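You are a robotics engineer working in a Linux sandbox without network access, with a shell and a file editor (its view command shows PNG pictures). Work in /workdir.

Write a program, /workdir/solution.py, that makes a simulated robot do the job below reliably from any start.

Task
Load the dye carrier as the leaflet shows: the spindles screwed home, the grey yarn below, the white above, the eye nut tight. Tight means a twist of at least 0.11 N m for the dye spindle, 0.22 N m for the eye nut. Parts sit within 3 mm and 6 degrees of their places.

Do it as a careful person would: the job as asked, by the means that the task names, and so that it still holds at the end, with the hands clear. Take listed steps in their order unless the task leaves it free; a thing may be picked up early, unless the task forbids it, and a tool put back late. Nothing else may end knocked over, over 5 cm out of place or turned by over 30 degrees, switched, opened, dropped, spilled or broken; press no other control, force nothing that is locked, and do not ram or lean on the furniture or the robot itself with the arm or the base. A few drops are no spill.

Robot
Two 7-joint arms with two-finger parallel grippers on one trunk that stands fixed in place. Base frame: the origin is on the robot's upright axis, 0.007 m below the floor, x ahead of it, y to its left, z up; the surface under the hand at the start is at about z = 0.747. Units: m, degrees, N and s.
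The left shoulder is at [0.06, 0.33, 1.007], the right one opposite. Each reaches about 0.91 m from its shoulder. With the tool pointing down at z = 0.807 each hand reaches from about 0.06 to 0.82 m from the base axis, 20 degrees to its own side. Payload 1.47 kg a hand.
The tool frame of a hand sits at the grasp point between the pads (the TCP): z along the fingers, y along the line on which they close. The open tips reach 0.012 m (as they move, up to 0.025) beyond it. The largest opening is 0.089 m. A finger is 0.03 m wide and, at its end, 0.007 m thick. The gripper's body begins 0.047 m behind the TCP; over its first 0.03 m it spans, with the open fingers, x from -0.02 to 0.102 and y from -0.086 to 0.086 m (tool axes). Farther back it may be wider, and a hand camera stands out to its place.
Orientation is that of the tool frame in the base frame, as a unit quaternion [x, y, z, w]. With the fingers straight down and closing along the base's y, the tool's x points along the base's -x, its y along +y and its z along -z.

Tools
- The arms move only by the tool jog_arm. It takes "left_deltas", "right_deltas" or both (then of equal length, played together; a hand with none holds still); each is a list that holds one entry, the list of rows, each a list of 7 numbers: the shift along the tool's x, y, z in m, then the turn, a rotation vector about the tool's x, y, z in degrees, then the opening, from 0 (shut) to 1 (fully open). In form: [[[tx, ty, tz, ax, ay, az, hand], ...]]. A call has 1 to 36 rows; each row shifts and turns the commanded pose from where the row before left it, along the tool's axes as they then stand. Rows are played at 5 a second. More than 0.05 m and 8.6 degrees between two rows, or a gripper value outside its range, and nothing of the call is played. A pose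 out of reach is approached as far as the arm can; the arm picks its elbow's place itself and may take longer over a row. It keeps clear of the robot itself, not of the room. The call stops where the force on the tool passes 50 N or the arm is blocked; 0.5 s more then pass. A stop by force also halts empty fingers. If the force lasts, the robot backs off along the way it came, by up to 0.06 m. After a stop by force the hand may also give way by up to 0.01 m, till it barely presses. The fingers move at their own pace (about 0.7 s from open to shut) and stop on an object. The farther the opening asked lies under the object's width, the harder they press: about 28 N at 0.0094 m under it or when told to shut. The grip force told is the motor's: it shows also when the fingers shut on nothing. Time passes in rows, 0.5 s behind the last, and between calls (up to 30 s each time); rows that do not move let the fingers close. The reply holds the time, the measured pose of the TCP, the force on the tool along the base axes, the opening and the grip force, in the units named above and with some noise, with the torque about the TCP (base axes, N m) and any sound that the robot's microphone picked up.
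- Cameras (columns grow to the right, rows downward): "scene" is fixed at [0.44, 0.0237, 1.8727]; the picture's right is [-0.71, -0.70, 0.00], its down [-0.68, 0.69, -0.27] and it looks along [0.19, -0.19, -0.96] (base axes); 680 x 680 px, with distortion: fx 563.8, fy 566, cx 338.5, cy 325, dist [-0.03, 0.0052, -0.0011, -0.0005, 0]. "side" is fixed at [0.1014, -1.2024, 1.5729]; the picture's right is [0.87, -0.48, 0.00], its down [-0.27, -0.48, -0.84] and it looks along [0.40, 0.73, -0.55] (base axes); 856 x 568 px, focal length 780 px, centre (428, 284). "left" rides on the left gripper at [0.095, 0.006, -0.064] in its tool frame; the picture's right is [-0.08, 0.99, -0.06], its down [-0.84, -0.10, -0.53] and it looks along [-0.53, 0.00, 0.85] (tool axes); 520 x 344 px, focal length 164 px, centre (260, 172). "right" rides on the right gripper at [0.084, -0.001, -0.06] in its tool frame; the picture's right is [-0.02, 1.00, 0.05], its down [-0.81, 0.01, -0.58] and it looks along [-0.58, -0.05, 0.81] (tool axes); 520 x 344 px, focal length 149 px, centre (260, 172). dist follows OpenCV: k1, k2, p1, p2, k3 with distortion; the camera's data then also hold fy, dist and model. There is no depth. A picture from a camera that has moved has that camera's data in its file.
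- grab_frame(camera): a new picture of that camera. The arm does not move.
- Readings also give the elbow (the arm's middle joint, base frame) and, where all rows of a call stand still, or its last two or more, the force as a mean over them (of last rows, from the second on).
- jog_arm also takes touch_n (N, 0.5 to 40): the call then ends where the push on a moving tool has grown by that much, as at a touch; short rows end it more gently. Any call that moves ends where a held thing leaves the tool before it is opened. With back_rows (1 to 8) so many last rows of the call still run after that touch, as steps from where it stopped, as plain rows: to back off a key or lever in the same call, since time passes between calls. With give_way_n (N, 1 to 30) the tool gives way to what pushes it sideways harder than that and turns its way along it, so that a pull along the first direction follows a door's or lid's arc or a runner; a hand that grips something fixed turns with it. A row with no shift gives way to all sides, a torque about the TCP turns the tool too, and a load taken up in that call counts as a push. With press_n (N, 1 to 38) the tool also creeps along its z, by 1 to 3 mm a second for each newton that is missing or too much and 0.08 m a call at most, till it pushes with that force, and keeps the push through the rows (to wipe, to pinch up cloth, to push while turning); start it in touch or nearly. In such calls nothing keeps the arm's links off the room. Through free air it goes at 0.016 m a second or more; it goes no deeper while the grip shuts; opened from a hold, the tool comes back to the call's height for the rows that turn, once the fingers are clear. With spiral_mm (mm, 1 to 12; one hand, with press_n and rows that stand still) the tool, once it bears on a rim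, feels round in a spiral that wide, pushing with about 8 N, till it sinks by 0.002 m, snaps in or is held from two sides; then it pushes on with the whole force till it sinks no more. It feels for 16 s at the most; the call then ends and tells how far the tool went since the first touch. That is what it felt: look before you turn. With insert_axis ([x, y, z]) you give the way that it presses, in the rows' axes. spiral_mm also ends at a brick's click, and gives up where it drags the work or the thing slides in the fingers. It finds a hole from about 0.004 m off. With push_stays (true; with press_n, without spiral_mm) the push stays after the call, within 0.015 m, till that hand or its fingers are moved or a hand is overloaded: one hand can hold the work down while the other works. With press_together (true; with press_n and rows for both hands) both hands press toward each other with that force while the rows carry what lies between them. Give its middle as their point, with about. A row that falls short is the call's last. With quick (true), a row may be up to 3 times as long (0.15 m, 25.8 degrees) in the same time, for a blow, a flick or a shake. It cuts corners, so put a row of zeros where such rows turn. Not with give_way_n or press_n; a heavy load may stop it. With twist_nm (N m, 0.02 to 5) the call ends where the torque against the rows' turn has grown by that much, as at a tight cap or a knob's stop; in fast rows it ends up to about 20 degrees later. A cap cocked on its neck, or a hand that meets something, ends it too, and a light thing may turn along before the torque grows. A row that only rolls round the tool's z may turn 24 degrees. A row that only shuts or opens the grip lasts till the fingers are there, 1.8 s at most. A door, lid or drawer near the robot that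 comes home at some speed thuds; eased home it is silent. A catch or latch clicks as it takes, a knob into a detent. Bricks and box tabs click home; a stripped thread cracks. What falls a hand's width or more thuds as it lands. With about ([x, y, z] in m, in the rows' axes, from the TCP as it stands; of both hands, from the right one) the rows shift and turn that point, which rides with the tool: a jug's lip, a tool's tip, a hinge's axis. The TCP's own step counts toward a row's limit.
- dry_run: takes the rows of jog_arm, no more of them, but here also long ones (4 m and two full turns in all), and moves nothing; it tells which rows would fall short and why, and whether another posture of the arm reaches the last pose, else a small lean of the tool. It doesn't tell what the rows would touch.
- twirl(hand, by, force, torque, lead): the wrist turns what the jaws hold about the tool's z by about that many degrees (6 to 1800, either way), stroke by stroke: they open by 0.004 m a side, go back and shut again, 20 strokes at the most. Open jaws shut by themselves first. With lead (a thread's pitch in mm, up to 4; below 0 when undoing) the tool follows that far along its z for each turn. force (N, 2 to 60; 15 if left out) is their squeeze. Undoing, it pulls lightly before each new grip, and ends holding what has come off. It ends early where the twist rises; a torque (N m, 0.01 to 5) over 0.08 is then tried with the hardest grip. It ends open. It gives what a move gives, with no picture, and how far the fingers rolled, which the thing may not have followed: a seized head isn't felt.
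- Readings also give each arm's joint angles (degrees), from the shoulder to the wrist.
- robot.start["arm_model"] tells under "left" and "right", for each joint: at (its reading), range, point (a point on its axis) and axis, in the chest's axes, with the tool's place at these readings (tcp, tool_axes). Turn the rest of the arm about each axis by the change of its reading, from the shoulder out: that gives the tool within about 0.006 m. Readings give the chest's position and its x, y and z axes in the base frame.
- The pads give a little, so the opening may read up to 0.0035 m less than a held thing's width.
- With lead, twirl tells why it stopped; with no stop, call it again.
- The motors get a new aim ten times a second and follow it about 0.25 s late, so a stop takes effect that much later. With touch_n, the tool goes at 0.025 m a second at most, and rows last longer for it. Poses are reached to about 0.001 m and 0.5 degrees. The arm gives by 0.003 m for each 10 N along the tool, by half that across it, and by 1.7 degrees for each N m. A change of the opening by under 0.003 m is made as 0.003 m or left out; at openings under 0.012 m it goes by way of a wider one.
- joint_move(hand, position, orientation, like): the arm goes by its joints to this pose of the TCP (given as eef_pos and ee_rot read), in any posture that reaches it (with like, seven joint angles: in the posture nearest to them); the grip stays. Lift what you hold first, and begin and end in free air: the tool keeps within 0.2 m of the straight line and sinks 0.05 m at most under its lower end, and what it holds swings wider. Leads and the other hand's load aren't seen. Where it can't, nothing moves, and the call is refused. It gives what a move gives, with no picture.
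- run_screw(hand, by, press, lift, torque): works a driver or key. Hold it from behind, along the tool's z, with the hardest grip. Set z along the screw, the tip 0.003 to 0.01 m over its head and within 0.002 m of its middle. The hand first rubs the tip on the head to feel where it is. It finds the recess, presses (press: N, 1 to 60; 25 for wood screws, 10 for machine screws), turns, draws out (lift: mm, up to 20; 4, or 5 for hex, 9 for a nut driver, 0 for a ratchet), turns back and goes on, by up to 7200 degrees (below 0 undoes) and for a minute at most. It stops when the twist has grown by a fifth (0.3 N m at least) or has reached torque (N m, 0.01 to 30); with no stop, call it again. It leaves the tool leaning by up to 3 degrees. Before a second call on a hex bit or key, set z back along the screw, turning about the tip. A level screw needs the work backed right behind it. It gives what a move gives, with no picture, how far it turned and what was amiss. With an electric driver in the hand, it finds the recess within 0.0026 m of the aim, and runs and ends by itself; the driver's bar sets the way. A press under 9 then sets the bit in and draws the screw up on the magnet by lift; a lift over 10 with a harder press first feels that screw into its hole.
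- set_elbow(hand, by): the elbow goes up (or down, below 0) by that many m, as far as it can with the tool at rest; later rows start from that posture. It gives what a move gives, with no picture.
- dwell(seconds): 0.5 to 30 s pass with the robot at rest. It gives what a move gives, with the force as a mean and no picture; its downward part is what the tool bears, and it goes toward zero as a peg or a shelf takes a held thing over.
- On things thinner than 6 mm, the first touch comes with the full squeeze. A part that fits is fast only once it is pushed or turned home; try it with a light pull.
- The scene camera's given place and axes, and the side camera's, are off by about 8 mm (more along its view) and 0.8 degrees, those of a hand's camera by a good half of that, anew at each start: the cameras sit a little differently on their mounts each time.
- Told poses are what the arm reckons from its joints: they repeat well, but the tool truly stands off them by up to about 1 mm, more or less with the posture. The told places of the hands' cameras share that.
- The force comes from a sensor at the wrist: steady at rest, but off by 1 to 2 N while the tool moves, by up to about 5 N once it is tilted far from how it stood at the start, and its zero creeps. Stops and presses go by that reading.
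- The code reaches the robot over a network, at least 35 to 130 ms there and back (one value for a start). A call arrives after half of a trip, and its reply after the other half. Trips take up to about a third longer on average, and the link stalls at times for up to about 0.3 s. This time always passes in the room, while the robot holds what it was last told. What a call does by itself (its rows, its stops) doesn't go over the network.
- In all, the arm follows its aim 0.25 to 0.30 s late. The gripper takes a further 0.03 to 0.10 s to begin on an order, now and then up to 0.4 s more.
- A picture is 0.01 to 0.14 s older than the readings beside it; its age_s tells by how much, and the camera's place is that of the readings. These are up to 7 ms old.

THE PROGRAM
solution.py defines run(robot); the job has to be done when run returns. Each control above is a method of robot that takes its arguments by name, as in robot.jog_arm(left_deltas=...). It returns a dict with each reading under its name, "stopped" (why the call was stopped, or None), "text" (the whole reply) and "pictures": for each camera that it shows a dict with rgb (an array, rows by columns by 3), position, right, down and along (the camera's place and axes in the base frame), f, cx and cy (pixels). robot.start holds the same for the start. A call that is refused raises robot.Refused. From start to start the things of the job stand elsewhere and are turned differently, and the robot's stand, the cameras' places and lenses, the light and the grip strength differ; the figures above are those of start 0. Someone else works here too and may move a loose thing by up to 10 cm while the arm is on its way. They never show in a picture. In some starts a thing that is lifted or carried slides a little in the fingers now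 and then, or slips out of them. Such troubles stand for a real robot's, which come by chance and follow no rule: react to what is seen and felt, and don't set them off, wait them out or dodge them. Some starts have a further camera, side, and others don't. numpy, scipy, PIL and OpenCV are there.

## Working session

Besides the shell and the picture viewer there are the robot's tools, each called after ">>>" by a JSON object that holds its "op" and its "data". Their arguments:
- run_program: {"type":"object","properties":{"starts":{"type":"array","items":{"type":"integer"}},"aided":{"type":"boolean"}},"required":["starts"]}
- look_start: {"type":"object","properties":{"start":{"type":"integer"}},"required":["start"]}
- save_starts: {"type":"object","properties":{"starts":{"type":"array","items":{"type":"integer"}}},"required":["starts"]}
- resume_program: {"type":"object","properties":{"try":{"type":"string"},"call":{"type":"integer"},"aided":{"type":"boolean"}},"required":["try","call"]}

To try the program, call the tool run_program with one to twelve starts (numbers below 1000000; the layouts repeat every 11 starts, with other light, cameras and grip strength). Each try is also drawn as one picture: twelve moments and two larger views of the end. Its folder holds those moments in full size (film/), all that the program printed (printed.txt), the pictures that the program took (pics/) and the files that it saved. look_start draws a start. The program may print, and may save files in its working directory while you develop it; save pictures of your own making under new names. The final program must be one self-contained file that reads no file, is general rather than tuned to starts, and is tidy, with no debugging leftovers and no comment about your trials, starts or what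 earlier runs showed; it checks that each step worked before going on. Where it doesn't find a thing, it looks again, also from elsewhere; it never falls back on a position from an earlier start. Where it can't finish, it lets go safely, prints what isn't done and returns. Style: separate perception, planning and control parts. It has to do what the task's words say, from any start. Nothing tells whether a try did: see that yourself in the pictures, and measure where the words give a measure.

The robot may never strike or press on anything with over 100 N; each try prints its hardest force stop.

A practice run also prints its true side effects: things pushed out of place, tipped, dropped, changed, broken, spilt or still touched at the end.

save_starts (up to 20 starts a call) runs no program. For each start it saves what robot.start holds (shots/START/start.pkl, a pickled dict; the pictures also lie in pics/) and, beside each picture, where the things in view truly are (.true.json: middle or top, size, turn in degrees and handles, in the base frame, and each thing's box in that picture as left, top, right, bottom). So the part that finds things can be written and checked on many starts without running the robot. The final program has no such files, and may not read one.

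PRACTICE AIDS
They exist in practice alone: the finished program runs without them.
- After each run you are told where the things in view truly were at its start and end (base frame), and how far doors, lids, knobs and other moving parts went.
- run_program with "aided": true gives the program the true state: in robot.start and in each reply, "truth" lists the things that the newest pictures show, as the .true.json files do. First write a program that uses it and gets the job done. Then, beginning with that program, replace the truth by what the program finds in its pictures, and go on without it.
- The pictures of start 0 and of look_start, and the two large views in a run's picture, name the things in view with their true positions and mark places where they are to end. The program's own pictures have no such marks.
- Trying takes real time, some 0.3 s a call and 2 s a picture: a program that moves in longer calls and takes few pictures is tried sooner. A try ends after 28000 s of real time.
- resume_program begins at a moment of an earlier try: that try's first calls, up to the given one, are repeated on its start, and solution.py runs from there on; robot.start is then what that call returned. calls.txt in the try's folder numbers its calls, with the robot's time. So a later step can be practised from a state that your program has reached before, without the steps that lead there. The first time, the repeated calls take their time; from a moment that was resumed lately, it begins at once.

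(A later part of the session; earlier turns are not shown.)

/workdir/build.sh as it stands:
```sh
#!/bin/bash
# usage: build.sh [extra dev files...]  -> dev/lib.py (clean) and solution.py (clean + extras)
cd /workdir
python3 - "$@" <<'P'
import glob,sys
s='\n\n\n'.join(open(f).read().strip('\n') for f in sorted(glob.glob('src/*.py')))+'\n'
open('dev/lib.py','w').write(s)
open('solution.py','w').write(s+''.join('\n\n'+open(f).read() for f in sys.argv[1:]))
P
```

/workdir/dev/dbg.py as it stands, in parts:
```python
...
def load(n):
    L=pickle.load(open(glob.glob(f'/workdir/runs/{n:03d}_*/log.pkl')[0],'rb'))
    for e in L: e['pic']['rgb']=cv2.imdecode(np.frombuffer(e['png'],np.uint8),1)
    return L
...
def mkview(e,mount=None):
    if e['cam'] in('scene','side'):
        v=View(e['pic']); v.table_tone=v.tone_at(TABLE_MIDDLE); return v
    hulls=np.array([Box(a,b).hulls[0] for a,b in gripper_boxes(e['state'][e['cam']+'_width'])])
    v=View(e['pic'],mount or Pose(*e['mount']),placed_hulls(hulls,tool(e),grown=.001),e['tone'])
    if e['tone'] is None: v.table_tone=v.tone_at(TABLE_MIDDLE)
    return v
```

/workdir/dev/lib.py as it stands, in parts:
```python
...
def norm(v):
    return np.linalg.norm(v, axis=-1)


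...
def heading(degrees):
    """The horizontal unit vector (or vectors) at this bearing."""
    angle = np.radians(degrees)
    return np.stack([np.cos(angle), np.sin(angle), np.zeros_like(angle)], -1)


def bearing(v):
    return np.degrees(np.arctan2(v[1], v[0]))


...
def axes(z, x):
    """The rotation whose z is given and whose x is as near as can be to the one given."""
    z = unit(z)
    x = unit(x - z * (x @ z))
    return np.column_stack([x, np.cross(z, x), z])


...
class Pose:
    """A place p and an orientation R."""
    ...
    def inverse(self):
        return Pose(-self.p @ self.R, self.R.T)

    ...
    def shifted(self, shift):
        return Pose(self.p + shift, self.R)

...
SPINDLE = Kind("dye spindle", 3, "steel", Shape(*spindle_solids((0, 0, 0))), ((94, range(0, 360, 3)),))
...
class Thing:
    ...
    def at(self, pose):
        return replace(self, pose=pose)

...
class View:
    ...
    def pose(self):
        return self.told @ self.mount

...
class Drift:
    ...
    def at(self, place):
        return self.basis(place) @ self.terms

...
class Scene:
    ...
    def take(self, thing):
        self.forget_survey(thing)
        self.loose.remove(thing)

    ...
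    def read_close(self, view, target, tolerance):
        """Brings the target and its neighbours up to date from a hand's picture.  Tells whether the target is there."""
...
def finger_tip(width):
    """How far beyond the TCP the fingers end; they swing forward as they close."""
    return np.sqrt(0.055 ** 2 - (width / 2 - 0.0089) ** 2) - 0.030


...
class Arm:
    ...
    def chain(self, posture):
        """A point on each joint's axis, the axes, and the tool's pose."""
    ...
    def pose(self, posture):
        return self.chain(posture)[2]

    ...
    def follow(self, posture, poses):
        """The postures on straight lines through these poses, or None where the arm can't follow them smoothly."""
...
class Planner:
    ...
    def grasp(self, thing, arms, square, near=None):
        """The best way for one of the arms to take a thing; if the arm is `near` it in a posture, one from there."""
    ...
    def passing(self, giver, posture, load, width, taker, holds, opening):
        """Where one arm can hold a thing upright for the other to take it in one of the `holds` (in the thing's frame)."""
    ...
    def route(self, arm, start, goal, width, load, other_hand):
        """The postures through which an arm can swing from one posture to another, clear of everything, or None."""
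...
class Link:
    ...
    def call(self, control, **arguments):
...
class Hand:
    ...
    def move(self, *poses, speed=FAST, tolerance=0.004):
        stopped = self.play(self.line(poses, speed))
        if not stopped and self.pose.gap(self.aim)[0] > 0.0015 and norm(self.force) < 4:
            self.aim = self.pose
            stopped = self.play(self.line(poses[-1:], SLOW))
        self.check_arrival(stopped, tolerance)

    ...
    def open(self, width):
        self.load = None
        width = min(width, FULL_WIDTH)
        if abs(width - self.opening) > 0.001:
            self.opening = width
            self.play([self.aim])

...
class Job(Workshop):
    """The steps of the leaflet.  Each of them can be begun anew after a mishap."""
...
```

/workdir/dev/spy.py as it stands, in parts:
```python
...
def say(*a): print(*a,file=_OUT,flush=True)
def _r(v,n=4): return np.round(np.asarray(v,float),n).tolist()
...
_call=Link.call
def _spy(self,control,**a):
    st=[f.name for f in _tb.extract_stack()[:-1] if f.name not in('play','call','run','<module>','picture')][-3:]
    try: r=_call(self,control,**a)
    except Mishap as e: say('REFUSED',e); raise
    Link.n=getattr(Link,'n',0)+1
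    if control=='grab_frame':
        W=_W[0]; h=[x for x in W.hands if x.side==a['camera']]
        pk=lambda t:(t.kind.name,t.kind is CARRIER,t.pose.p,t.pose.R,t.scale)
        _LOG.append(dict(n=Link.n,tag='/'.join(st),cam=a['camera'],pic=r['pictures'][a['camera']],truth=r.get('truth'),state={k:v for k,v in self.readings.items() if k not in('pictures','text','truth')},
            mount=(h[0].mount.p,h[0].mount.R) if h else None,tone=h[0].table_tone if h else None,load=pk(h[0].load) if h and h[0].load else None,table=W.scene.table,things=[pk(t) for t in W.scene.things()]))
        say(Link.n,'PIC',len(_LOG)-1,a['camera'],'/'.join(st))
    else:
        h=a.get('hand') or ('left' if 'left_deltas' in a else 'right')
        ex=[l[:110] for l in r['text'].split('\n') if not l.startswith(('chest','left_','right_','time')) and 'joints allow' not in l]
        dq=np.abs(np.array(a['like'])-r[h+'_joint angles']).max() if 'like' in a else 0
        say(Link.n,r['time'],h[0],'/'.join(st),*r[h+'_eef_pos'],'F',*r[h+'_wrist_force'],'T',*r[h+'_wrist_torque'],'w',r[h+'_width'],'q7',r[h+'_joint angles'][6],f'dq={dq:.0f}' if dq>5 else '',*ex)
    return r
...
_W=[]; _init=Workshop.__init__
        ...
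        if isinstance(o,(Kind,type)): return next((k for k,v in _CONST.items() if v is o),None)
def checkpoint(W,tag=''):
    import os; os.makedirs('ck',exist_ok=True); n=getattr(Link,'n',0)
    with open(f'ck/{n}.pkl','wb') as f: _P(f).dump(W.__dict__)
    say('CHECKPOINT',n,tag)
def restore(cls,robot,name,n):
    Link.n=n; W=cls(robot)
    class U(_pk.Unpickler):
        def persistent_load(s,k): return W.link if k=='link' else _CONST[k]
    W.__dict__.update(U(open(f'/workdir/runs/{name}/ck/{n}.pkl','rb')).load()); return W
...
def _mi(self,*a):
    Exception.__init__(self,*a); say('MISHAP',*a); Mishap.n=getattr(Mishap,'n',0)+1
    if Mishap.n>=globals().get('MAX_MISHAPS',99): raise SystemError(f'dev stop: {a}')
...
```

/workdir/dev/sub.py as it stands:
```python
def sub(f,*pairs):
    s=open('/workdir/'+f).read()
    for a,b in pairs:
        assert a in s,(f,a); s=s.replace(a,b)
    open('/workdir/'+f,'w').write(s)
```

```bash
cd /workdir && cat src/30_vision.py src/40_survey.py
```

```text
# ======================================================================================================================
# Perception: pictures
# ======================================================================================================================

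DIRECTIONS = 12
EDGE_CONTRAST = 0.04


class View:
    """One picture with its camera.

    `mount` corrects the camera's told pose, in the camera's own axes.  `blinds` are the hulls of what is known to
    be in the way.  Colours are judged against the table's, `table_tone`.
    """

    def __init__(self, picture, mount=Pose(), blinds=None, table_tone=None):
        u, _, vt = np.linalg.svd(np.column_stack([picture[key] for key in ("right", "down", "along")]))
        self.told = Pose(picture["position"], u @ vt)
        self.mount = mount
        self.focus = np.array([picture["f"], picture.get("fy", picture["f"])], float)
        self.centre = np.array([picture["cx"], picture["cy"]]) - 0.5
        self.distortion = np.array(picture.get("dist", np.zeros(5)), float)
        self.tone = np.log(cv2.GaussianBlur(np.asarray(picture["rgb"], np.float32), (0, 0), 0.7) + 8)
        self.size = np.array(self.tone.shape[1::-1])
        self.blinds = np.zeros((0, FACETS + 2, 4)) if blinds is None else blinds
        self.table_tone = table_tone

    @property
    def pose(self):
        return self.told @ self.mount

    def bend(self, xy):
        k1, k2, p1, p2, k3 = self.distortion
        x, y = xy[..., 0], xy[..., 1]
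        r2 = x * x + y * y
        gain = 1 + r2 * (k1 + r2 * (k2 + r2 * k3))
        return np.stack([x * gain + 2 * p1 * x * y + p2 * (r2 + 2 * x * x),
                         y * gain + 2 * p2 * x * y + p1 * (r2 + 2 * y * y)], -1)

    def project(self, points, mount=None):
        seen = (self.told @ (mount or self.mount)).local(points)
        return self.bend(seen[..., :2] / np.maximum(seen[..., 2:], 1e-3)) * self.focus + self.centre

    def on_plane(self, pixels, z):
        """Where the rays of these pixels meet the level plane at height z."""
        target = xy = (np.asarray(pixels, float) - self.centre) / self.focus
        for _ in range(4):
            xy = xy + target - self.bend(xy)
        pose = self.pose
        rays = np.concatenate([xy, np.ones_like(xy[..., :1])], -1) @ pose.R.T
        return pose.p + rays * (z - pose.p[2]) / np.minimum(rays[..., 2:], -1e-3)

    def frames(self, pixels, border=3):
        return np.all((pixels >= border) & (pixels < self.size - 1 - border), axis=-1)

    def shows(self, points):
        """Which points are in the picture and behind no blind."""
        return self.frames(self.project(points)) & ~hidden(points, self.pose.p, self.blinds)

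    def pixels_per_metre(self, point):
        return self.focus[0] / max(self.pose.local(point)[2], 0.02)

    def tone_at(self, points):
        """The median colour at these points."""
        columns, rows = np.rint(self.project(points[self.shows(points)])).astype(int).T
        return np.median(self.tone[rows, columns], axis=0)

    @cached_property
    def colours(self):
        """For each colour of the kit, how well each pixel matches it, from 0 to 1."""
        r, g, b = np.moveaxis(self.tone - self.table_tone, 2, 0)
        light, red, blue = (r + g + b) / 3, r - g, b - (r + g) / 2
        neutral, core = ramp(blue - 0.7 * red, 0.04, 0.1), ramp(blue, 0.5, 0.7)
        return {
            "table": ramp(np.hypot(red, blue), 0.12, 0.08) * ramp(light, -0.9, -0.7),
            "core": core,
            "orange": ramp(red, 0.24, 0.34) * ramp(blue, -0.2, -0.35),
            "yellow": ramp(red, 0.36, 0.28) * ramp(blue, -0.22, -0.38),
            "black": ramp(light, -0.55, -0.85) * (1 - core),
            "white": np.maximum(neutral * ramp(light, -0.25, 0.05), core),
            "grey": np.maximum(neutral * ramp(light, 0.1, -0.1), core),
            "steel": neutral * (1 - core),
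            "wood": (1 - neutral) * ramp(blue, -0.45, -0.35) * ramp(light, -0.45, -0.2),
            "hole": ramp(cv2.morphologyEx(light, cv2.MORPH_BLACKHAT, disc(6)), 0.25, 0.45),
        }

    @cached_property
    def relief(self):
        """Lightness and two colour differences, in which edges are sought."""
        r, g, b = np.moveaxis(np.exp(self.tone) / 140, 2, 0)
        return np.dstack([(r + g + b) / 3, r - g, 1.5 * (b - (r + g) / 2)])

    @cached_property
    def edges(self):
        """For each direction, how clearly an edge faces that way at or beside each pixel."""
        gx, gy = (cv2.Sobel(self.relief, -1, *order, scale=1 / 8) for order in ((1, 0), (0, 1)))
        xx, xy, yy = (cv2.GaussianBlur((a * b).sum(2), (0, 0), 0.7) for a, b in ((gx, gx), (gx, gy), (gy, gy)))
        strength = np.sqrt(np.hypot(xx - yy, 2 * xy))
        strength = strength ** 2 / (strength ** 2 + (EDGE_CONTRAST / 2) ** 2)
        facing = np.arctan2(2 * xy, xx - yy) / 2
        maps = [strength * ramp(np.abs(np.cos(facing - np.pi * k / DIRECTIONS)), 0.85, 0.97) for k in range(DIRECTIONS)]
        return np.array([(m + cv2.dilate(m, np.ones((3, 3), np.uint8))) / 2 for m in maps])

    def outline(self, thing, covers=None):
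        """The visible outline of a thing: points in its own frame, their pixels, and the normals in the picture."""
        eye = self.pose.p
        local, tangents = thing.kind.shape.outline(thing.pose.local(eye) / thing.scale)
        points = thing.point(local)
        pixels = self.project(points)
        along = self.project(points + 0.0005 * tangents @ thing.pose.R.T) - pixels
        hulls = [thing.hulls(-0.0003), self.blinds] + ([] if covers is None else [covers])
        keep = self.frames(pixels) & ~hidden(points, eye, np.concatenate(hulls))
        return local[keep], pixels[keep], unit(along[keep])[:, ::-1] * (1, -1)

    def silhouette(self, thing, grown=0):
        """The mask of the pixels that a thing covers, grown by so many pixels."""
        mask = np.zeros(self.tone.shape[:2], np.uint8)
        for solid in thing.kind.shape.solids:
            pixels = np.clip(self.project(thing.point(solid.skin)), -2000, 2000)
            cv2.fillConvexPoly(mask, cv2.convexHull(np.rint(pixels).astype(np.int32)), 1)
        return cv2.dilate(mask, disc(grown)) > 0

    def nearest_edges(self, pixels, normals, reach):
        """How far along each normal the likeliest edge lies, and how clear it is."""
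        steps = np.arange(-reach - 1, reach + 1.01, 0.5)
        line = pixels[:, None] + steps[:, None] * normals[:, None]
        aside = normals[:, None, ::-1] * (1, -1)
        profile = np.mean([cv2.remap(self.relief, (line + k * aside).astype(np.float32), None, cv2.INTER_CUBIC,
                                     borderMode=cv2.BORDER_REPLICATE) for k in (-0.8, 0, 0.8)], axis=0)
        slope = norm(profile[:, 2:] - profile[:, :-2])
        before, here, after, steps = slope[:, :-2], slope[:, 1:-1], slope[:, 2:], steps[2:-2]
        merit = np.sqrt(here) * ((here >= before) & (here > after)) * np.exp(-0.7 * (steps / reach) ** 2)
        best = np.arange(len(pixels)), merit.argmax(1)
        before, here, after = before[best], here[best], after[best]
        between = np.clip((before - after) / np.minimum(before - 2 * here + after, -1e-9), -1, 1) / 4
        return steps[best[1]] + between, ramp(here, EDGE_CONTRAST / 4, EDGE_CONTRAST) * (merit[best] > 0)


def disc(radius):
    return cv2.getStructuringElement(cv2.MORPH_ELLIPSE, (2 * int(radius) + 1,) * 2)


def window_means(maps, layers, pixels, low, high):
    """The mean of the maps at these pixels, for each shift of the pixels from low to high."""
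    first = np.rint(pixels).astype(int) + low
    corner, span = first.min(0), high - low + 1
    columns, rows = (np.arange(a, b) for a, b in zip(corner, first.max(0) + span))
    patch = maps[:, np.clip(rows, 0, maps.shape[1] - 1)[:, None], np.clip(columns, 0, maps.shape[2] - 1)]
    total = np.zeros(span[::-1], np.float32)
    for layer, (column, row) in zip(layers, first - corner):
        total += patch[layer, row:row + span[1], column:column + span[0]]
    return total / len(first)


def match(view, thing, paint, low, high, covers=None):
    """Slides a thing's picture by low to high pixels; gives the thing where its edges and `paint` fit best."""
    _, pixels, normals = view.outline(thing, covers)
    skin = thing.skin
    skin = (thing.middle + 0.9 * (skin - thing.middle))[::len(skin) // 100 + 1]
    skin = skin[view.shows(skin)]
    if len(pixels) < 15 or len(skin) < 15:
        return replace(thing, score=0.0)
    some = slice(None, None, len(pixels) // 200 + 1)
    layers = np.rint(np.arctan2(normals[some, 1], normals[some, 0]) * DIRECTIONS / np.pi).astype(int) % DIRECTIONS
    edge = window_means(view.edges, layers, pixels[some], low, high)
    colour = window_means(paint[None], np.zeros(len(skin), int), view.project(skin), low, high)
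    score = edge * np.sqrt(colour)
    row, column = np.unravel_index(score.argmax(), score.shape)
    middle = view.on_plane(view.project(thing.middle) + low + (column, row), thing.middle[2])
    return replace(thing, pose=thing.pose.shifted(middle - thing.middle), score=float(score[row, column]))


def match_near(view, thing, distance, covers=None):
    """Seeks a thing within this distance of where it is thought to be."""
    reach = np.full(2, int(min(distance * view.pixels_per_metre(thing.middle), 70)) + 1)
    return match(view, thing, view.colours[thing.kind.colour], -reach, reach, covers)


@dataclass(frozen=True)
class Slack:
    """How far a fit may expect to be off: along and about three axes, in scale, and in the camera's mount."""
    shift: tuple = (0.01, 0.01, 0)
    turn: tuple = (0, 0, 0)
    scale: float = 0.0
    mount: tuple = (0, 0, 0, 0, 0, 0)

    @property
    def spread(self):
        return np.array([*self.shift, *self.turn, self.scale, *self.mount])


def fit(views, thing, slack, reaches=(3, 2, 1.5), frame=None, covers=None):
    """Moves a thing till its outline lies on the edges in the views.

    The slack is along the axes of `frame`.  Where it frees the camera's mount, the views get the mount found.
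    The thing's score becomes the share of its visible outline that lies on an edge.
    """
    spread, frame = slack.spread, np.eye(3) if frame is None else frame
    free = np.flatnonzero(spread)

    def state(x):
        full = np.zeros(len(spread))
        full[free] = x * spread[free]
        pose = thing.pose.turned(rotation(frame @ full[3:6]), thing.middle).shifted(frame @ full[:3])
        return replace(thing, pose=pose, scale=thing.scale * (1 + full[6])), Pose(full[7:10], rotation(full[10:]))

    def misses(x):
        moved, change = state(x)
        return np.concatenate([((view.project(moved.point(local), mount @ change) - edge) * normals).sum(1)
                               for view, mount, local, edge, normals in pairs])

    x, mounts = np.zeros(len(free)), [view.mount for view in views]
    for reach in reaches:
        pairs, clarity = [], []
        for view, mount in zip(views, mounts):
            local, pixels, normals = view.outline(state(x)[0], covers)
            if len(local):
                offsets, clear = view.nearest_edges(pixels, normals, reach)
                pairs.append((view, mount, local, pixels + offsets[:, None] * normals, normals))
                clarity.append(clear)
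        if sum(map(len, clarity)) < 12:
            return replace(thing, score=0.0)
        clarity, miss = np.concatenate(clarity), misses(x)
        slopes = np.column_stack([(misses(x + 0.01 * way) - miss) / 0.01 for way in np.eye(len(x))])
        step = np.zeros(len(x))
        for _ in range(6):
            weighted = slopes.T * clarity / (1 + ((miss + slopes @ step) / (0.35 * reach)) ** 2)
            step = np.linalg.solve(weighted @ slopes + np.eye(len(x)), -weighted @ miss - x)
        x = x + step
        for view, mount in zip(views, mounts):
            view.mount = mount @ state(x)[1]
    return replace(state(x)[0], score=float(np.mean(clarity * (np.abs(misses(x)) < 1))))
# ======================================================================================================================
# Perception: what lies on the table
# ======================================================================================================================

TABLE_GUESS = 0.742
TABLE_MIDDLE = np.array(list(product(spaced(0.35, 0.85, 0.02), spaced(-0.56, 0.56, 0.02), [TABLE_GUESS])))
SEARCH_ORDER = ((SPACER, WASHER), (WHITE, GREY), (STAR,), (CONE, SPINDLE), (NUT,))
SCALES = (0.93, 0.98, 1.03, 1.08)
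LEAST_MATCH = {"steel": 0.36, "wood": 0.36, "grey": 0.42, "white": 0.42, "black": 0.42, "orange": 0.3, "yellow": 0.3}


def blobs(mask, least_area):
    """The masks of the connected patches of at least this area, largest first."""
    _, labels, stats, _ = cv2.connectedComponentsWithStats(mask.astype(np.uint8))
    areas = stats[1:, cv2.CC_STAT_AREA]
    return [labels == 1 + k for k in np.argsort(-areas)[:16] if areas[k] >= least_area]


def round_peak(values, radius):
    """The mask of a disc round the highest value."""
    return cv2.circle(np.zeros(values.shape, np.uint8), cv2.minMaxLoc(values)[3], int(radius), 1, -1)


def best_of(things):
    return max(things, key=lambda thing: thing.score, default=None)


def is_found(thing):
    return thing is not None and thing.score >= LEAST_MATCH[thing.kind.colour]


def is_upright(thing):
    return abs(thing.pose.z[2]) > 0.7


def core_share(view, thing):
    """How much of the middle of a package's upper face has the blue of its core."""
    face = thing.middle + thing.height / 2 * Z + 0.008 * rim(0.008, EDGE_STEP)
    columns, rows = np.clip(np.rint(view.project(face)).astype(int), 0, view.size - 1).T
    return float(view.colours["core"][rows, columns].mean())


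def table_corners(view):
    """The corners of the table's top in a picture from above."""
    top = cv2.morphologyEx((view.colours["table"] > 0.5).astype(np.uint8), cv2.MORPH_OPEN, disc(3))
    return cv2.convexHull(cv2.findNonZero(blobs(top, 1)[0].astype(np.uint8)))[:, 0]


class Survey:
    """Finds things in a zone of one picture.  Pixels that one thing explains aren't used again."""

    def __init__(self, view, table, zone):
        self.view, self.table, self.zone = view, table, zone > 0

    def strike_out(self, thing, grown=1):
        self.zone &= ~self.view.silhouette(thing, grown)

    def best_in(self, blob, kind, scale, paint):
        """The thing of this kind that fits best with its middle within the blob's box."""
        left, top, width, height = cv2.boundingRect(blob.astype(np.uint8))
        reach = np.array([width, height]) // 2 + 3
        found = []
        for attitude in kind.attitudes():
            thing = Thing(kind, Pose(R=attitude), scale).resting_on(self.table + (BLOCK_TOP if kind is STAR else 0))
            middle = self.view.on_plane((left + width / 2, top + height / 2), thing.middle[2])
            thing = match(self.view, thing.at(thing.pose.shifted(middle - thing.middle)), paint, -reach, reach)
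            if kind.shape is PACKAGE:
                thing.score *= ramp(core_share(self.view, thing), 0, 0.3) if is_upright(thing) else 0.7
            found.append(thing)
        return best_of(found)

    def candidates(self, kind, scale, known):
        """The best thing of a kind in each patch of its colour.  `known` keeps them from call to call."""
        view = self.view
        paint = view.colours[kind.colour] * self.zone
        sample = Thing(kind, Pose(view.on_plane(view.centre, self.table)), scale)
        mask = cv2.morphologyEx((paint > 0.5).astype(np.uint8), cv2.MORPH_CLOSE, disc(2))
        for patch in blobs(mask, 0.15 * view.silhouette(sample).sum()):
            key = kind, np.flatnonzero(patch).tobytes()
            if key not in known:
                known[key] = self.best_in(patch, kind, scale, paint)
            yield known[key]

    def find(self, wanted, scale):
        """The things whose kinds are listed (one entry for each thing), the best matches first."""
        wanted, found, known = list(wanted), [], {}
        while wanted:
            best = best_of(thing for kind in dict.fromkeys(wanted) for thing in self.candidates(kind, scale, known))
            if not is_found(best):
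                break
            found.append(replace(best))
            wanted.remove(best.kind)
            self.strike_out(best)
            best.score = 0.0
        return found

    def find_large(self, kind, blob, paint, scales=SCALES):
        """A large thing, with its size."""
        sized = [fit([self.view], self.best_in(blob, kind, scale, paint), Slack(turn=(0, 0, 5), scale=0.05), (5, 3, 2))
                 for scale in scales]
        thing = best_of(replace(thing, score=match_near(self.view, thing, 0).score) for thing in sized)
        if not is_found(thing):
            return None
        self.strike_out(thing)
        return thing

    def find_base(self, kind=BASE, scales=SCALES):
        paint = self.view.colours["steel"] * self.zone
        radius = PLATE_RADIUS * self.view.pixels_per_metre(TABLE_MIDDLE.mean(0))
        inner, outer = (disc(share * radius).astype(np.float32) for share in (1.0, 1.35))
        inside, within = (cv2.filter2D(paint, -1, kernel) for kernel in (inner, outer))
        roundness = inside / inner.sum() - (within - inside) / (outer.sum() - inner.sum())
        return self.find_large(kind, round_peak(roundness, radius / 2), paint, scales)

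    def find_leaflet(self):
        paint = self.view.colours["steel"]
        side = int(0.2 * self.view.pixels_per_metre(TABLE_MIDDLE.mean(0)))
        return self.find_large(LEAFLET, round_peak(cv2.blur(paint * self.zone, (side, side)), side), paint)

    def find_wood(self, kind, blob):
        """Wood may have the table's colour, so it is sought by its edges."""
        thing = self.best_in(blob, kind, 1.0, self.view.colours["wood"])
        return fit([self.view], thing, Slack(turn=(0, 0, 3), scale=0.04)) if is_found(thing) else None

    def find_block(self, star):
        near = cv2.circle(np.zeros(self.zone.shape, np.uint8), np.rint(self.view.project(star.middle)).astype(int),
                          int(0.03 * self.view.pixels_per_metre(star.middle)), 1, -1)
        paint = np.maximum(self.view.colours["wood"], self.view.silhouette(star))
        return self.best_in(near, BLOCK, star.scale, paint)

    def find_rack(self):
        holes = ((self.view.colours["hole"] > 0.5) & self.zone).astype(np.uint8)
        places = blobs(cv2.dilate(holes, disc(0.04 * self.view.pixels_per_metre(TABLE_MIDDLE.mean(0)))), 1)
        racks = filter(None, (self.find_wood(RACK, place) for place in places))
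        return best_of(replace(rack, score=match_near(self.view, rack, 0).score) for rack in racks)


class Drift:
    """The error of the places that the overhead camera gives, learnt from things that a hand has seen as well."""
    SPREAD = np.array([0.02, 0.02, 0.015, 0.015])

    def __init__(self):
        self.pairs, self.terms = {}, np.zeros(4)

    def basis(self, place):
        x, y, _ = place - TABLE_MIDDLE.mean(0)
        return np.array([[1, 0, x, -y], [0, 1, y, x], [0, 0, 0, 0]]) * self.SPREAD

    def at(self, place):
        return self.basis(place) @ self.terms

    def learn(self, surveyed, seen):
        self.pairs[tuple(surveyed)] = self.basis(surveyed), level(seen - surveyed)
        bases, errors = map(np.array, zip(*self.pairs.values()))
        weights = np.ones(len(errors))
        for _ in range(5):
            weighted = bases * weights[:, None, None] / 0.003 ** 2
            normal = np.einsum("nij,nik->jk", weighted, bases) + np.eye(4)
            self.terms = np.linalg.solve(normal, np.einsum("nij,ni->j", weighted, errors))
            weights = 1 / (1 + (norm(bases @ self.terms - errors) / 0.004) ** 2)


class Scene:
    """What is known of the table and the things on it."""

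    def __init__(self):
        self.table = TABLE_GUESS
        self.corners = None
        self.base = None
        self.base_measured = False
        self.mounted = []
        self.loose = []
        self.fixtures = {}
        self.drift = Drift()
        self.surveyed = {}
        self.unseen = set()

    @property
    def scale(self):
        return self.base.scale

    @property
    def on_base(self):
        return [thing.at(self.base.pose @ thing.pose) for thing in self.mounted]

    def things(self, but=()):
        everything = [self.base, *self.on_base, *self.loose, *self.fixtures.values()]
        return [thing for thing in everything if thing is not None and thing not in but]

    def cloud(self, but=()):
        return np.vstack([np.zeros((0, 3))] + [thing.skin for thing in self.things(but)])

    def covers(self, target):
        """The hulls of the neighbours that may hide some of a thing."""
        near = [thing.hulls(-0.0003) for thing in self.things([target])
                if norm(thing.middle - target.middle) < thing.extent + target.extent + 0.02]
        return np.concatenate(near) if near else None

    def edge_distance(self, point):
        """How far inside the table's edge a point is."""
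        return cv2.pointPolygonTest(self.corners[:, :2].astype(np.float32), tuple(map(float, point[:2])), True)

    def floor_under(self, thing, tolerance):
        """The height of the table, the block or the base's plate if the thing lies on it, else of its own foot."""
        foot, floors = thing.skin[:, 2].min(), [self.table]
        if thing.kind is STAR:
            floors.append(self.table + BLOCK_TOP * self.scale)
        if norm(level(thing.middle - self.base.middle)) < self.base.radius and thing.kind.shape is not self.base.kind.shape:
            floors.append(self.table + PLATE_TOP * self.scale)
        floor = min(floors, key=lambda z: abs(z - foot))
        return floor if foot - floor < tolerance else foot

    def forget_survey(self, thing):
        self.surveyed.pop(thing, None)
        self.unseen.discard(thing)

    def take(self, thing):
        self.forget_survey(thing)
        self.loose.remove(thing)

    def set_table(self, z):
        for thing in [self.base, *self.loose, *self.fixtures.values()]:
            thing.pose = thing.pose.shifted((z - self.table) * Z)
        self.table = z

    def correct_unseen(self):
        for thing in self.unseen:
            place = self.surveyed[thing]
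            thing.pose = thing.pose.shifted(place + self.drift.at(place) + (self.table - TABLE_GUESS) * Z - thing.middle)

    def read_overhead(self, view):
        """Finds everything anew in a picture from above that no arm is in."""
        corners = table_corners(view)
        survey = Survey(view, TABLE_GUESS, cv2.fillConvexPoly(np.zeros(view.size[::-1], np.uint8), corners, 1))
        leaflet = survey.find_leaflet()
        if self.base_measured:
            self.follow_base(survey)
        else:
            self.base = survey.find_base()
        if self.base is None:
            return
        self.corners = view.on_plane(corners, TABLE_GUESS)
        self.loose = [thing for kinds in SEARCH_ORDER for thing in survey.find(self.wanted(kinds), self.scale)]
        fixtures = list(filter(None, [leaflet, survey.find_rack()]))
        if BLOCK not in self.fixtures:
            fixtures += filter(None, [survey.find_block(thing) for thing in self.loose if thing.kind is STAR])
        self.fixtures.update({thing.kind: thing for thing in fixtures})
        fresh = self.loose + fixtures + ([] if self.base_measured else [self.base])
        self.surveyed = {thing: thing.middle for thing in fresh}
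        self.unseen = set(fresh)
        self.correct_unseen()

    def follow_base(self, survey):
        """Strikes the base and its parts out of a survey, and notices if it has been moved."""
        view, base = survey.view, self.base
        to_picture = (TABLE_GUESS - self.table) * Z - self.drift.at(base.middle)
        seen = match_near(view, base.at(base.pose.shifted(to_picture)), 0.012)
        found = Survey(view, TABLE_GUESS, survey.zone).find_base(base.kind, (self.scale,))
        if found is not None and norm(level(found.middle - seen.middle)) > 0.012 and found.score > seen.score:
            yaw = bearing(base.pose.x) + wrapped(bearing(found.pose.x) - bearing(base.pose.x), 120)
            seen = found.at(Pose(found.pose.p, rotation(yaw * Z)))
            base.pose = seen.pose.shifted(-to_picture)
        for thing in [seen] + [thing.at(seen.pose @ thing.pose) for thing in self.mounted]:
            survey.strike_out(thing, 4)

    def wanted(self, kinds):
        """One entry for each part of these kinds that isn't mounted yet."""
        return [kind for kind in kinds for _ in range(kind.count - sum(thing.kind is kind for thing in self.mounted))]

    def locate(self, view, thing, distance, tolerance):
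        """Seeks a thing near its place in a hand's picture.  `tolerance` is how far off heights may seem in it."""
        covers = self.covers(thing)
        turns = range(-30, 31, 10) if thing.kind is NUT else (0,) if len(thing.kind.rests[0][1]) == 1 else (-3, 0, 3)
        found = best_of(match_near(view, thing.at(thing.pose.turned(rotation(turn * Z), thing.middle)), distance, covers)
                        for turn in turns)
        if not is_found(found):
            return None
        lean = 0 if is_upright(thing) else 15 if thing.kind is NUT else 4
        found = fit([view], found, Slack((0.004, 0.004, 0.008), (lean, lean, 5)), (4, 3, 2, 1.5), covers=covers)
        sight = found.middle - view.pose.p
        drop = self.floor_under(found, tolerance) - found.skin[:, 2].min()
        return found.at(found.pose.shifted(sight * drop / sight[2]))

    def read_close(self, view, target, tolerance):
        """Brings the target and its neighbours up to date from a hand's picture.  Tells whether the target is there."""
        near = [thing for thing in [*self.loose, *self.fixtures.values()] if thing is not target
                and thing.kind is not LEAFLET and norm(thing.middle - target.middle) < thing.extent + target.extent + 0.08]
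        for thing in [target] + [thing for thing in near if view.shows(thing.skin[::10]).mean() > 0.7]:
            distance = 0.05 if not self.drift.pairs else 0.02 if thing in self.unseen or thing is target else 0.01
            found = self.locate(view, thing, distance, tolerance)
            if found is None and thing is target:
                return False
            if found is not None:
                thing.pose, thing.score = found.pose, found.score
                self.unseen.discard(thing)
                if thing in self.surveyed:
                    self.drift.learn(self.surveyed[thing], thing.middle)
                    self.correct_unseen()
        return True

    def read_base(self, view, held=None):
        """Brings the base's place up to date from a calibrated hand's picture.  Tells whether it is there."""
        base, best = self.base, None
        for start in (base, match_near(view, base, 0.03)):
            covers = [thing.at(start.pose @ thing.pose).hulls(0.001) for thing in self.mounted if thing.kind is not SPINDLE]
            covers += [] if held is None else [held.hulls(0.002)]
            found = fit([view], start, Slack((0.003, 0.003, 0), (0, 0, 2)), (5, 3, 2, 1.5, 1.5),
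                        covers=np.concatenate(covers) if covers else None)
            best = found if best is None or found.score > best.score + 0.1 else best
        if best.score > 0.55:
            base.pose, base.score = best.pose, best.score
        return best.score > 0.55


def read_load(view, held, tool):
    """Where a held thing sits between the pads, along which it may have slid and turned."""
    return fit([view], held, Slack((0.002, 0, 0.001), (0, 2, 0)), (4, 3, 2, 1.5), tool.R)


def height_on_peg(view, thing, covers):
    """How far above its place a part sits on its peg, or None if it isn't there."""
    paint, still = view.colours[thing.kind.colour], np.ones(2, int)
    rises = spaced(-0.006, 0.05, 0.002)
    scores = [match(view, thing.at(thing.pose.shifted(rise * Z)), paint, -still, still, covers).score for rise in rises]
    return rises[np.argmax(scores)] if max(scores) >= LEAST_MATCH[thing.kind.colour] else None
```

```bash
cd /workdir && grep -v "^  File\|^    \|Traceback" runs/017_start4/trace.txt | tail -n 28 | cut -c1-240; tail -n 8 runs/017_start4/calls.txt | cut -c1-400; cat dev/dbg.py; cat dev/sub.py
```

```text
32 65.6 l travel/swing/swing 0.5316 0.5119 1.0683 F 0.2 -0.1 0.1 T 0.03 0.01 0.01 w 0.0888 q7 70.9 
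33 68.6 l travel/swing/swing 0.0935 0.7052 1.0576 F 0.1 -0.1 0.1 T 0.01 0.01 0.0 w 0.0888 q7 0.8 
34 70.8 r travel/swing/swing 0.4776 -0.5328 1.0334 F 0.0 0.2 0.4 T -0.01 -0.01 0.0 w 0.0888 q7 71.4 
35 73.8 r travel/swing/swing 0.5211 -0.0364 0.984 F 0.0 0.1 -0.1 T -0.01 0.0 0.0 w 0.0888 q7 142.4 
36 PIC 7 right prepare/calibrate/look
37 76.7 r calibrate/travel/swing 0.4827 -0.0544 1.034 F -0.2 0.3 0.2 T -0.04 -0.03 0.0 w 0.0888 q7 53.0 dq=9
38 PIC 8 right prepare/calibrate/look
39 79.5 r calibrate/travel/swing 0.4149 -0.1205 0.9658 F 0.0 1.1 -0.3 T -0.12 -0.03 -0.07 w 0.0888 q7 0.7 
40 PIC 9 right prepare/calibrate/look
41 81.5 r calibrate/travel/swing 0.5063 -0.093 0.9736 F -0.6 0.2 0.1 T -0.03 -0.09 0.0 w 0.0888 q7 -53.1 
42 PIC 10 right prepare/calibrate/look
43 84.2 r calibrate/travel/swing 0.5407 -0.0689 1.0235 F -0.3 0.0 0.2 T -0.01 -0.04 -0.01 w 0.0888 q7 -141.6 
44 PIC 11 right prepare/calibrate/look
CHECKPOINT 44 step 1 start_spindle 
45 87.9 r pick/travel/swing 0.5221 0.2039 0.8599 F -0.3 -0.1 0.2 T 0.01 -0.05 -0.01 w 0.0888 q7 -84.7 
46 PIC 12 right fetch/pick/look
   SEE True dye spindle m=[0.5293, 0.189, 0.7619] yaw=40.2 z=[0.645, -0.763, -0.045] s=0.9475 sc=0.65 moved [0.3, -7.2, -2.6] err [-35.7, 71.0, 1.9]
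47 90.0 r pick/descend/move 0.5189 0.2022 0.8268 F -0.2 0.1 0.1 T 0.0 -0.03 0.0 w 0.0329 q7 -83.4 
48 93.4 r pick/descend/feel 0.5179 0.2031 0.7805 F -0.8 -0.3 0.0 T 0.05 -0.11 -0.01 w 0.0329 q7 -83.4 
49 94.4 r fetch/pick/grip 0.5179 0.203 0.7805 F -0.9 -0.3 0.0 T 0.03 -0.12 -0.01 w 0.0149 q7 -83.4 
50 96.2 r fetch/pick/move 0.5197 0.2004 0.855 F -0.6 -0.1 -1.1 T 0.02 -0.07 -0.01 w 0.0149 q7 -83.0 
MISHAP joint_move was refused: it found no way there; nothing moved
Refused: it found no way there; nothing moved

During handling of the above exception, another exception occurred:

SystemError: dev stop: ('joint_move was refused: it found no way there; nothing moved',)

43 84.2 s joint_move
44 84.3 s grab_frame
45 87.9 s joint_move
46 88.0 s grab_frame
47 90.0 s jog_arm
48 93.4 s jog_arm
49 94.4 s jog_arm
50 96.2 s jog_arm
import sys; sys.path.insert(0,'/workdir/dev')
from lib import *
import pickle, json, time, glob
from view import mosaic
np.set_printoptions(precision=4,suppress=True,linewidth=170)
def rgb_of(view): return np.clip(np.exp(view.tone)-8,0,255).astype(np.uint8)
def draw(view,things,k=3,crop=None,size=130,rgb=None,covers=None,gamma=1):
    im=rgb_of(view) if rgb is None else rgb
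    if gamma!=1: im=(255*(im/255.)**gamma).astype(np.uint8)
    im=cv2.resize(im,None,fx=k,fy=k,interpolation=cv2.INTER_CUBIC)
    cols=[(255,0,0),(0,255,0),(0,255,255),(255,0,255),(255,255,0)]
    for i,t in enumerate(things):
        for p in view.outline(t,covers)[1]:
            x,y=np.rint((p+.5)*k-.5).astype(int); im[y:y+2,x:x+2]=cols[i%5]
    if crop is not None:
        c=(view.project(crop)+.5)*k
        im=cv2.getRectSubPix(im,(int(size*k),int(size*k)),(float(round(c[0]))+.5,float(round(c[1]))+.5))
    return im
def desc(t): return f"{t.kind.name[:14]} p={t.pose.p} yaw={bearing(t.pose.x):.1f} z={np.round(t.pose.z,3)} s={t.scale:.4f} sc={t.score:.2f}"
KINDS={k.name:k for k in (BASE,SPINDLE,GREY,SPACER,WHITE,CONE,STAR,WASHER,NUT,RACK,BLOCK,LEAFLET)}
def unpk(t): return Thing(CARRIER if t[1] else KINDS[t[0]],Pose(t[2],t[3]),t[4])
def load(n):
    L=pickle.load(open(glob.glob(f'/workdir/runs/{n:03d}_*/log.pkl')[0],'rb'))
    for e in L: e['pic']['rgb']=cv2.imdecode(np.frombuffer(e['png'],np.uint8),1)
    return L
def tool(e,h=None):
    h=h or e['cam']; return Pose(e['state'][h+'_eef_pos'],Rotation.from_quat(e['state'][h+'_ee_rot']).as_matrix())
def mkview(e,mount=None):
    if e['cam'] in('scene','side'):
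        v=View(e['pic']); v.table_tone=v.tone_at(TABLE_MIDDLE); return v
    hulls=np.array([Box(a,b).hulls[0] for a,b in gripper_boxes(e['state'][e['cam']+'_width'])])
    v=View(e['pic'],mount or Pose(*e['mount']),placed_hulls(hulls,tool(e),grown=.001),e['tone'])
    if e['tone'] is None: v.table_tone=v.tone_at(TABLE_MIDDLE)
    return v
def sub(f,*pairs):
    s=open('/workdir/'+f).read()
    for a,b in pairs:
        assert a in s,(f,a); s=s.replace(a,b)
    open('/workdir/'+f,'w').write(s)
```

```bash
cd /workdir && cat >> dev/dbg.py <<'E'
import lib as _lib
class FakeLink:
    def __init__(s): s.readings={}
def ck(n,call):
    d=glob.glob(f'/workdir/runs/{n:03d}_*')[0]; L=FakeLink()
    class U(pickle.Unpickler):
        def persistent_load(s,k): return L if k=='link' else getattr(_lib,k)
    W=Job.__new__(Job); W.__dict__.update(U(open(f'{d}/ck/{call}.pkl','rb')).load()); L.readings=getattr(W,'_readings',{}); return W
E
python3 - <<'E'
exec(open('/workdir/dev/sub.py').read())
sub('dev/spy.py',("    with open(f'ck/{n}.pkl','wb')","    W._readings={k:v for k,v in W.link.readings.items() if k not in('pictures','text')}\n    with open(f'ck/{n}{sfx}.pkl','wb')"),("def checkpoint(W,tag=''):","def checkpoint(W,tag='',sfx=''):"),
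("    try: r=_call(self,control,**a)\n    except Mishap as e: say('REFUSED',e); raise","    try: r=_call(self,control,**a)\n    except Exception as e: say('REFUSED',e,_r(a['like'],0) if 'like' in a else '',_r(a['position'],3) if 'position' in a else ''); raise"),
("Mishap.n=getattr(Mishap,'n',0)+1","Mishap.n=getattr(Mishap,'n',0)+1; checkpoint(_W[0],'mishap','m')"))
E
cat > /tmp/a.py <<'E'
exec(open('/workdir/dev/dbg.py').read())
W=ck(17,44); L=load(17); e=L[12]; W.link.readings=e['state']
l,r=W.hands
sp=min([t for t in W.scene.loose if t.kind is SPINDLE],key=lambda t:norm(t.middle-(.53,.19,.76)))
W.scene.read_close(mkview(e),sp,.003)
plan=W.planner.grasp(sp,[r.arm],True,r.posture); g=plan.option
load_=sp.at(g.pose.inverse()@sp.pose); W.scene.take(sp)
print(r.posture,plan.posture,load_.pose.p,load_.pose.z)
across=bearing(load_.pose.inverse().y); width=.015
holds=[Pose((.142-.04+finger_tip(width))*Z,axes(-Z,heading(y))) for y in (across,across+180)]
p=W.planner.passing(r.arm,plan.posture,load_,width,l.arm,holds,.035)
q=p.option[0]; print(q,r.arm.pose(q).p,r.arm.pose(q).R,p.posture)
rt=W.planner.route(r.arm,plan.posture,q,width,load_,l.bulk); print(rt)
for a in np.linspace(0,1,9):
    qq=plan.posture+(rt[0]-plan.posture)*a; pts,_,t=r.arm.chain(qq); print(np.round(qq),t.p,t.z,pts[3])
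E
python3 /tmp/a.py
```

```text
[ 47.   57.6   0.   47.6   6.9  74.2 -84.7] [ 48.2729  56.7334   0.1834  49.5998   2.4845  73.3188 -82.5421] [0.0521 0.     0.018 ] [-1. -0. -0.]
[ 29.9662  11.9906   4.8909 128.1763 142.5351  55.8938  22.074 ] [0.5124 0.1037 0.999 ] [[-0.     -0.9063  0.4227]
 [-0.0001  0.4227  0.9063]
 [-1.     -0.     -0.0001]] [24.5538  6.8766 -0.0003 82.8461 -0.0022 90.2671 -0.4378]
[array([ 29.9662,  11.9906,   4.8909, 128.1763, 142.5351,  55.8938,  22.074 ])]
[ 48.  57.   0.  50.   2.  73. -83.] [0.5191 0.2011 0.8557] [-0.0289  0.0342 -0.999 ] [ 0.2423 -0.1255  1.1237]
[ 46.  51.   1.  59.  20.  71. -69.] [0.477  0.2148 0.8658] [-0.2484  0.2228 -0.9427] [ 0.2412 -0.1417  1.1498]
[ 44.  46.   1.  69.  37.  69. -56.] [0.4462 0.228  0.8905] [-0.398   0.4251 -0.813 ] [ 0.2372 -0.1592  1.1746]
[ 41.  40.   2.  79.  55.  67. -43.] [0.4303 0.2368 0.9234] [-0.4567  0.6226 -0.6354] [ 0.2303 -0.1776  1.1978]
[ 39.  34.   3.  89.  73.  65. -30.] [0.4304 0.2374 0.9576] [-0.4171  0.795  -0.4403] [ 0.2207 -0.1965  1.2191]
[ 37.  29.   3.  99.  90.  62. -17.] [0.4441 0.2263 0.9864] [-0.2858  0.923  -0.2578] [ 0.2082 -0.2156  1.2385]
[ 35.  23.   4. 109. 108.  60.  -4.] [0.4667 0.2008 1.0047] [-0.0819  0.9902 -0.1134] [ 0.193  -0.2345  1.2556]
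[ 32.  18.   4. 118. 125.  58.   9.] [0.4918 0.1598 1.0092] [ 0.1657  0.9859 -0.0249] [ 0.1752 -0.2528  1.2704]
[ 30.  12.   5. 128. 143.  56.  22.] [0.5124 0.1037 0.999 ] [ 0.4227  0.9063 -0.0001] [ 0.1551 -0.2701  1.2826]
```

```bash
cd /workdir && cat > /tmp/x.py <<'E'
@guarded
def run(robot):
    J=restore(Job,robot,"017_start4",44); l,r=J.hands
    q0=r.posture; q1=np.array([29.9662,11.9906,4.8909,128.1763,142.5351,55.8938,22.074])
    def go(q,tag):
        p=r.arm.pose(q)
        try:
            J.link.call("joint_move",hand='right',position=p.p.tolist(),like=q.tolist(),orientation=Rotation.from_matrix(p.R).as_quat().tolist()); say('OK',tag,r.posture); return True
        except Mishap as e: return False
    for a in (1,.875,.75,.625,.5,.25):
        if go(q0+(q1-q0)*a,a): break
    for b in (1,.875,.75,.625,.5,.25):
        if b>a and go(q0+(q1-q0)*b,b): break
    for dz in (0,.02,.04,.07,.1,.15):
        if go(r.arm.follow(q1,[r.arm.pose(q1).shifted(dz*Z)])[-1],('dz',dz)): break
    r.aim=r.pose; r.opening=0
    r.move(r.arm.pose(q1),speed=.05); say(r.posture)
E
./build.sh dev/spy.py /tmp/x.py
```

```text
(no output)
```

>>> {"op": "resume_program", "data": {"try": "017_start4", "call": 50, "aided": true}}

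```text
start 4: the program ran to its end; ended at 105 s after 11 calls; force stops 0; side effects: dc spindle2 is still touched; picture: runs/018_start4/film.png
truly, at the start (base frame, m): carrier base middle [0.511, -0.063, 0.834], turned -97.0 degrees; grey trial package middle [0.724, 0.553, 0.77], turned -179.0 degrees; white trial package middle [0.35, -0.134, 0.77], turned -162.0 degrees; package spacer middle [0.521, -0.246, 0.753], turned 72.0 degrees; sealing cone middle [0.736, 0.429, 0.755], turned 51.0 degrees; grey trial package middle [0.356, -0.335, 0.77], turned 34.0 degrees; white trial package middle [0.557, 0.352, 0.77], turned -71.0 degrees; package spacer middle [0.542, 0.517, 0.753], turned 59.0 degrees; sealing cone middle [0.608, -0.218, 0.755], turned 108.0 degrees; grey trial package middle [0.728, 0.308, 0.77], turned 70.0 degrees; white trial package middle [0.723, -0.043, 0.77], turned 58.0 degrees; package spacer middle [0.721, -0.182, 0.753], turned -165.0 degrees; sealing cone middle [0.817, 0.068, 0.755], turned 18.0 degrees; star plate middle [0.714, -0.341, 0.765], turned -91.0 degrees; thick washer middle [0.887, 0.245, 0.752], turned 103.0 degrees; dye spindle middle [0.565, 0.118, 0.76], turned -77.0 degrees
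truly, at the end (base frame, m): carrier base middle [0.511, -0.063, 0.834], turned -97.0 degrees; grey trial package middle [0.724, 0.553, 0.77], turned -179.0 degrees; white trial package middle [0.35, -0.134, 0.77], turned -162.0 degrees; package spacer middle [0.521, -0.246, 0.753], turned 72.0 degrees; sealing cone middle [0.736, 0.429, 0.755], turned 51.0 degrees; grey trial package middle [0.356, -0.335, 0.77], turned 34.0 degrees; white trial package middle [0.557, 0.352, 0.77], turned -71.0 degrees; package spacer middle [0.542, 0.517, 0.753], turned 59.0 degrees; sealing cone middle [0.608, -0.218, 0.755], turned 108.0 degrees; grey trial package middle [0.728, 0.308, 0.77], turned 70.0 degrees; white trial package middle [0.723, -0.043, 0.77], turned 58.0 degrees; package spacer middle [0.721, -0.182, 0.753], turned -165.0 degrees; sealing cone middle [0.817, 0.068, 0.755], turned 18.0 degrees; star plate middle [0.714, -0.341, 0.765], turned -91.0 degrees; thick washer middle [0.887, 0.245, 0.752], turned 103.0 degrees; dye spindle middle [0.565, 0.118, 0.76], turned -77.0 degrees
```

```bash
cd /workdir && cat > t <<'E'
#!/bin/bash
# t [run number] : print trace of a run (default last)
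if [ -n "$1" ]; then d=$(ls -d /workdir/runs/$(printf %03d $1)_*); else d=$(ls -d /workdir/runs/*/ | tail -1); fi
cat $d/trace.txt
E
chmod +x t; ./t | grep -v CHECKP | cut -c1-200
```

```text
MISHAP joint_move was refused: it found no way there; nothing moved
REFUSED joint_move was refused: it found no way there; nothing moved [30.0, 12.0, 5.0, 128.0, 143.0, 56.0, 22.0] [0.512, 0.104, 0.999]
MISHAP joint_move was refused: it found no way there; nothing moved
REFUSED joint_move was refused: it found no way there; nothing moved [32.0, 18.0, 4.0, 118.0, 125.0, 58.0, 9.0] [0.493, 0.16, 1.01]
MISHAP joint_move was refused: it found no way there; nothing moved
REFUSED joint_move was refused: it found no way there; nothing moved [35.0, 23.0, 4.0, 108.0, 108.0, 60.0, -4.0] [0.468, 0.201, 1.005]
MISHAP joint_move was refused: it found no way there; nothing moved
REFUSED joint_move was refused: it found no way there; nothing moved [37.0, 29.0, 3.0, 98.0, 90.0, 63.0, -17.0] [0.446, 0.226, 0.987]
MISHAP joint_move was refused: it found no way there; nothing moved
REFUSED joint_move was refused: it found no way there; nothing moved [39.0, 35.0, 2.0, 89.0, 73.0, 65.0, -30.0] [0.432, 0.238, 0.958]
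47 98.7 r _run_module_as_main/_run_code/go 0.4476 0.2279 0.8907 F -0.4 -0.8 -1.4 T 0.11 -0.06 -0.08 w 0.0149 q7 -55.7 
OK 0.25 [ 41.5  45.8   4.6  69.2  35.4  68.2 -55.7]
48 103.4 r _run_module_as_main/_run_code/go 0.5128 0.103 0.9986 F 0.9 0.5 -3.1 T 0.23 -0.11 0.1 w 0.0149 q7 21.9 
OK 1 [ 29.3  12.2   5.4 128.1 142.2  56.   21.9]
49 104.2 r _run_module_as_main/_run_code/go 0.5127 0.1033 0.9987 F 0.8 0.5 -2.9 T 0.22 -0.1 0.07 w 0.0149 q7 22.0 
OK ('dz', 0) [ 29.3  12.2   5.4 128.  142.1  56.   22. ]
50 105.0 r _run_module_as_main/_run_code/move 0.5125 0.1038 0.9993 F 1.1 0.2 -3.1 T 0.25 -0.11 0.13 w 0.0149 q7 21.9 
[ 29.4  12.    5.5 128.2 143.1  55.9  21.9]
```

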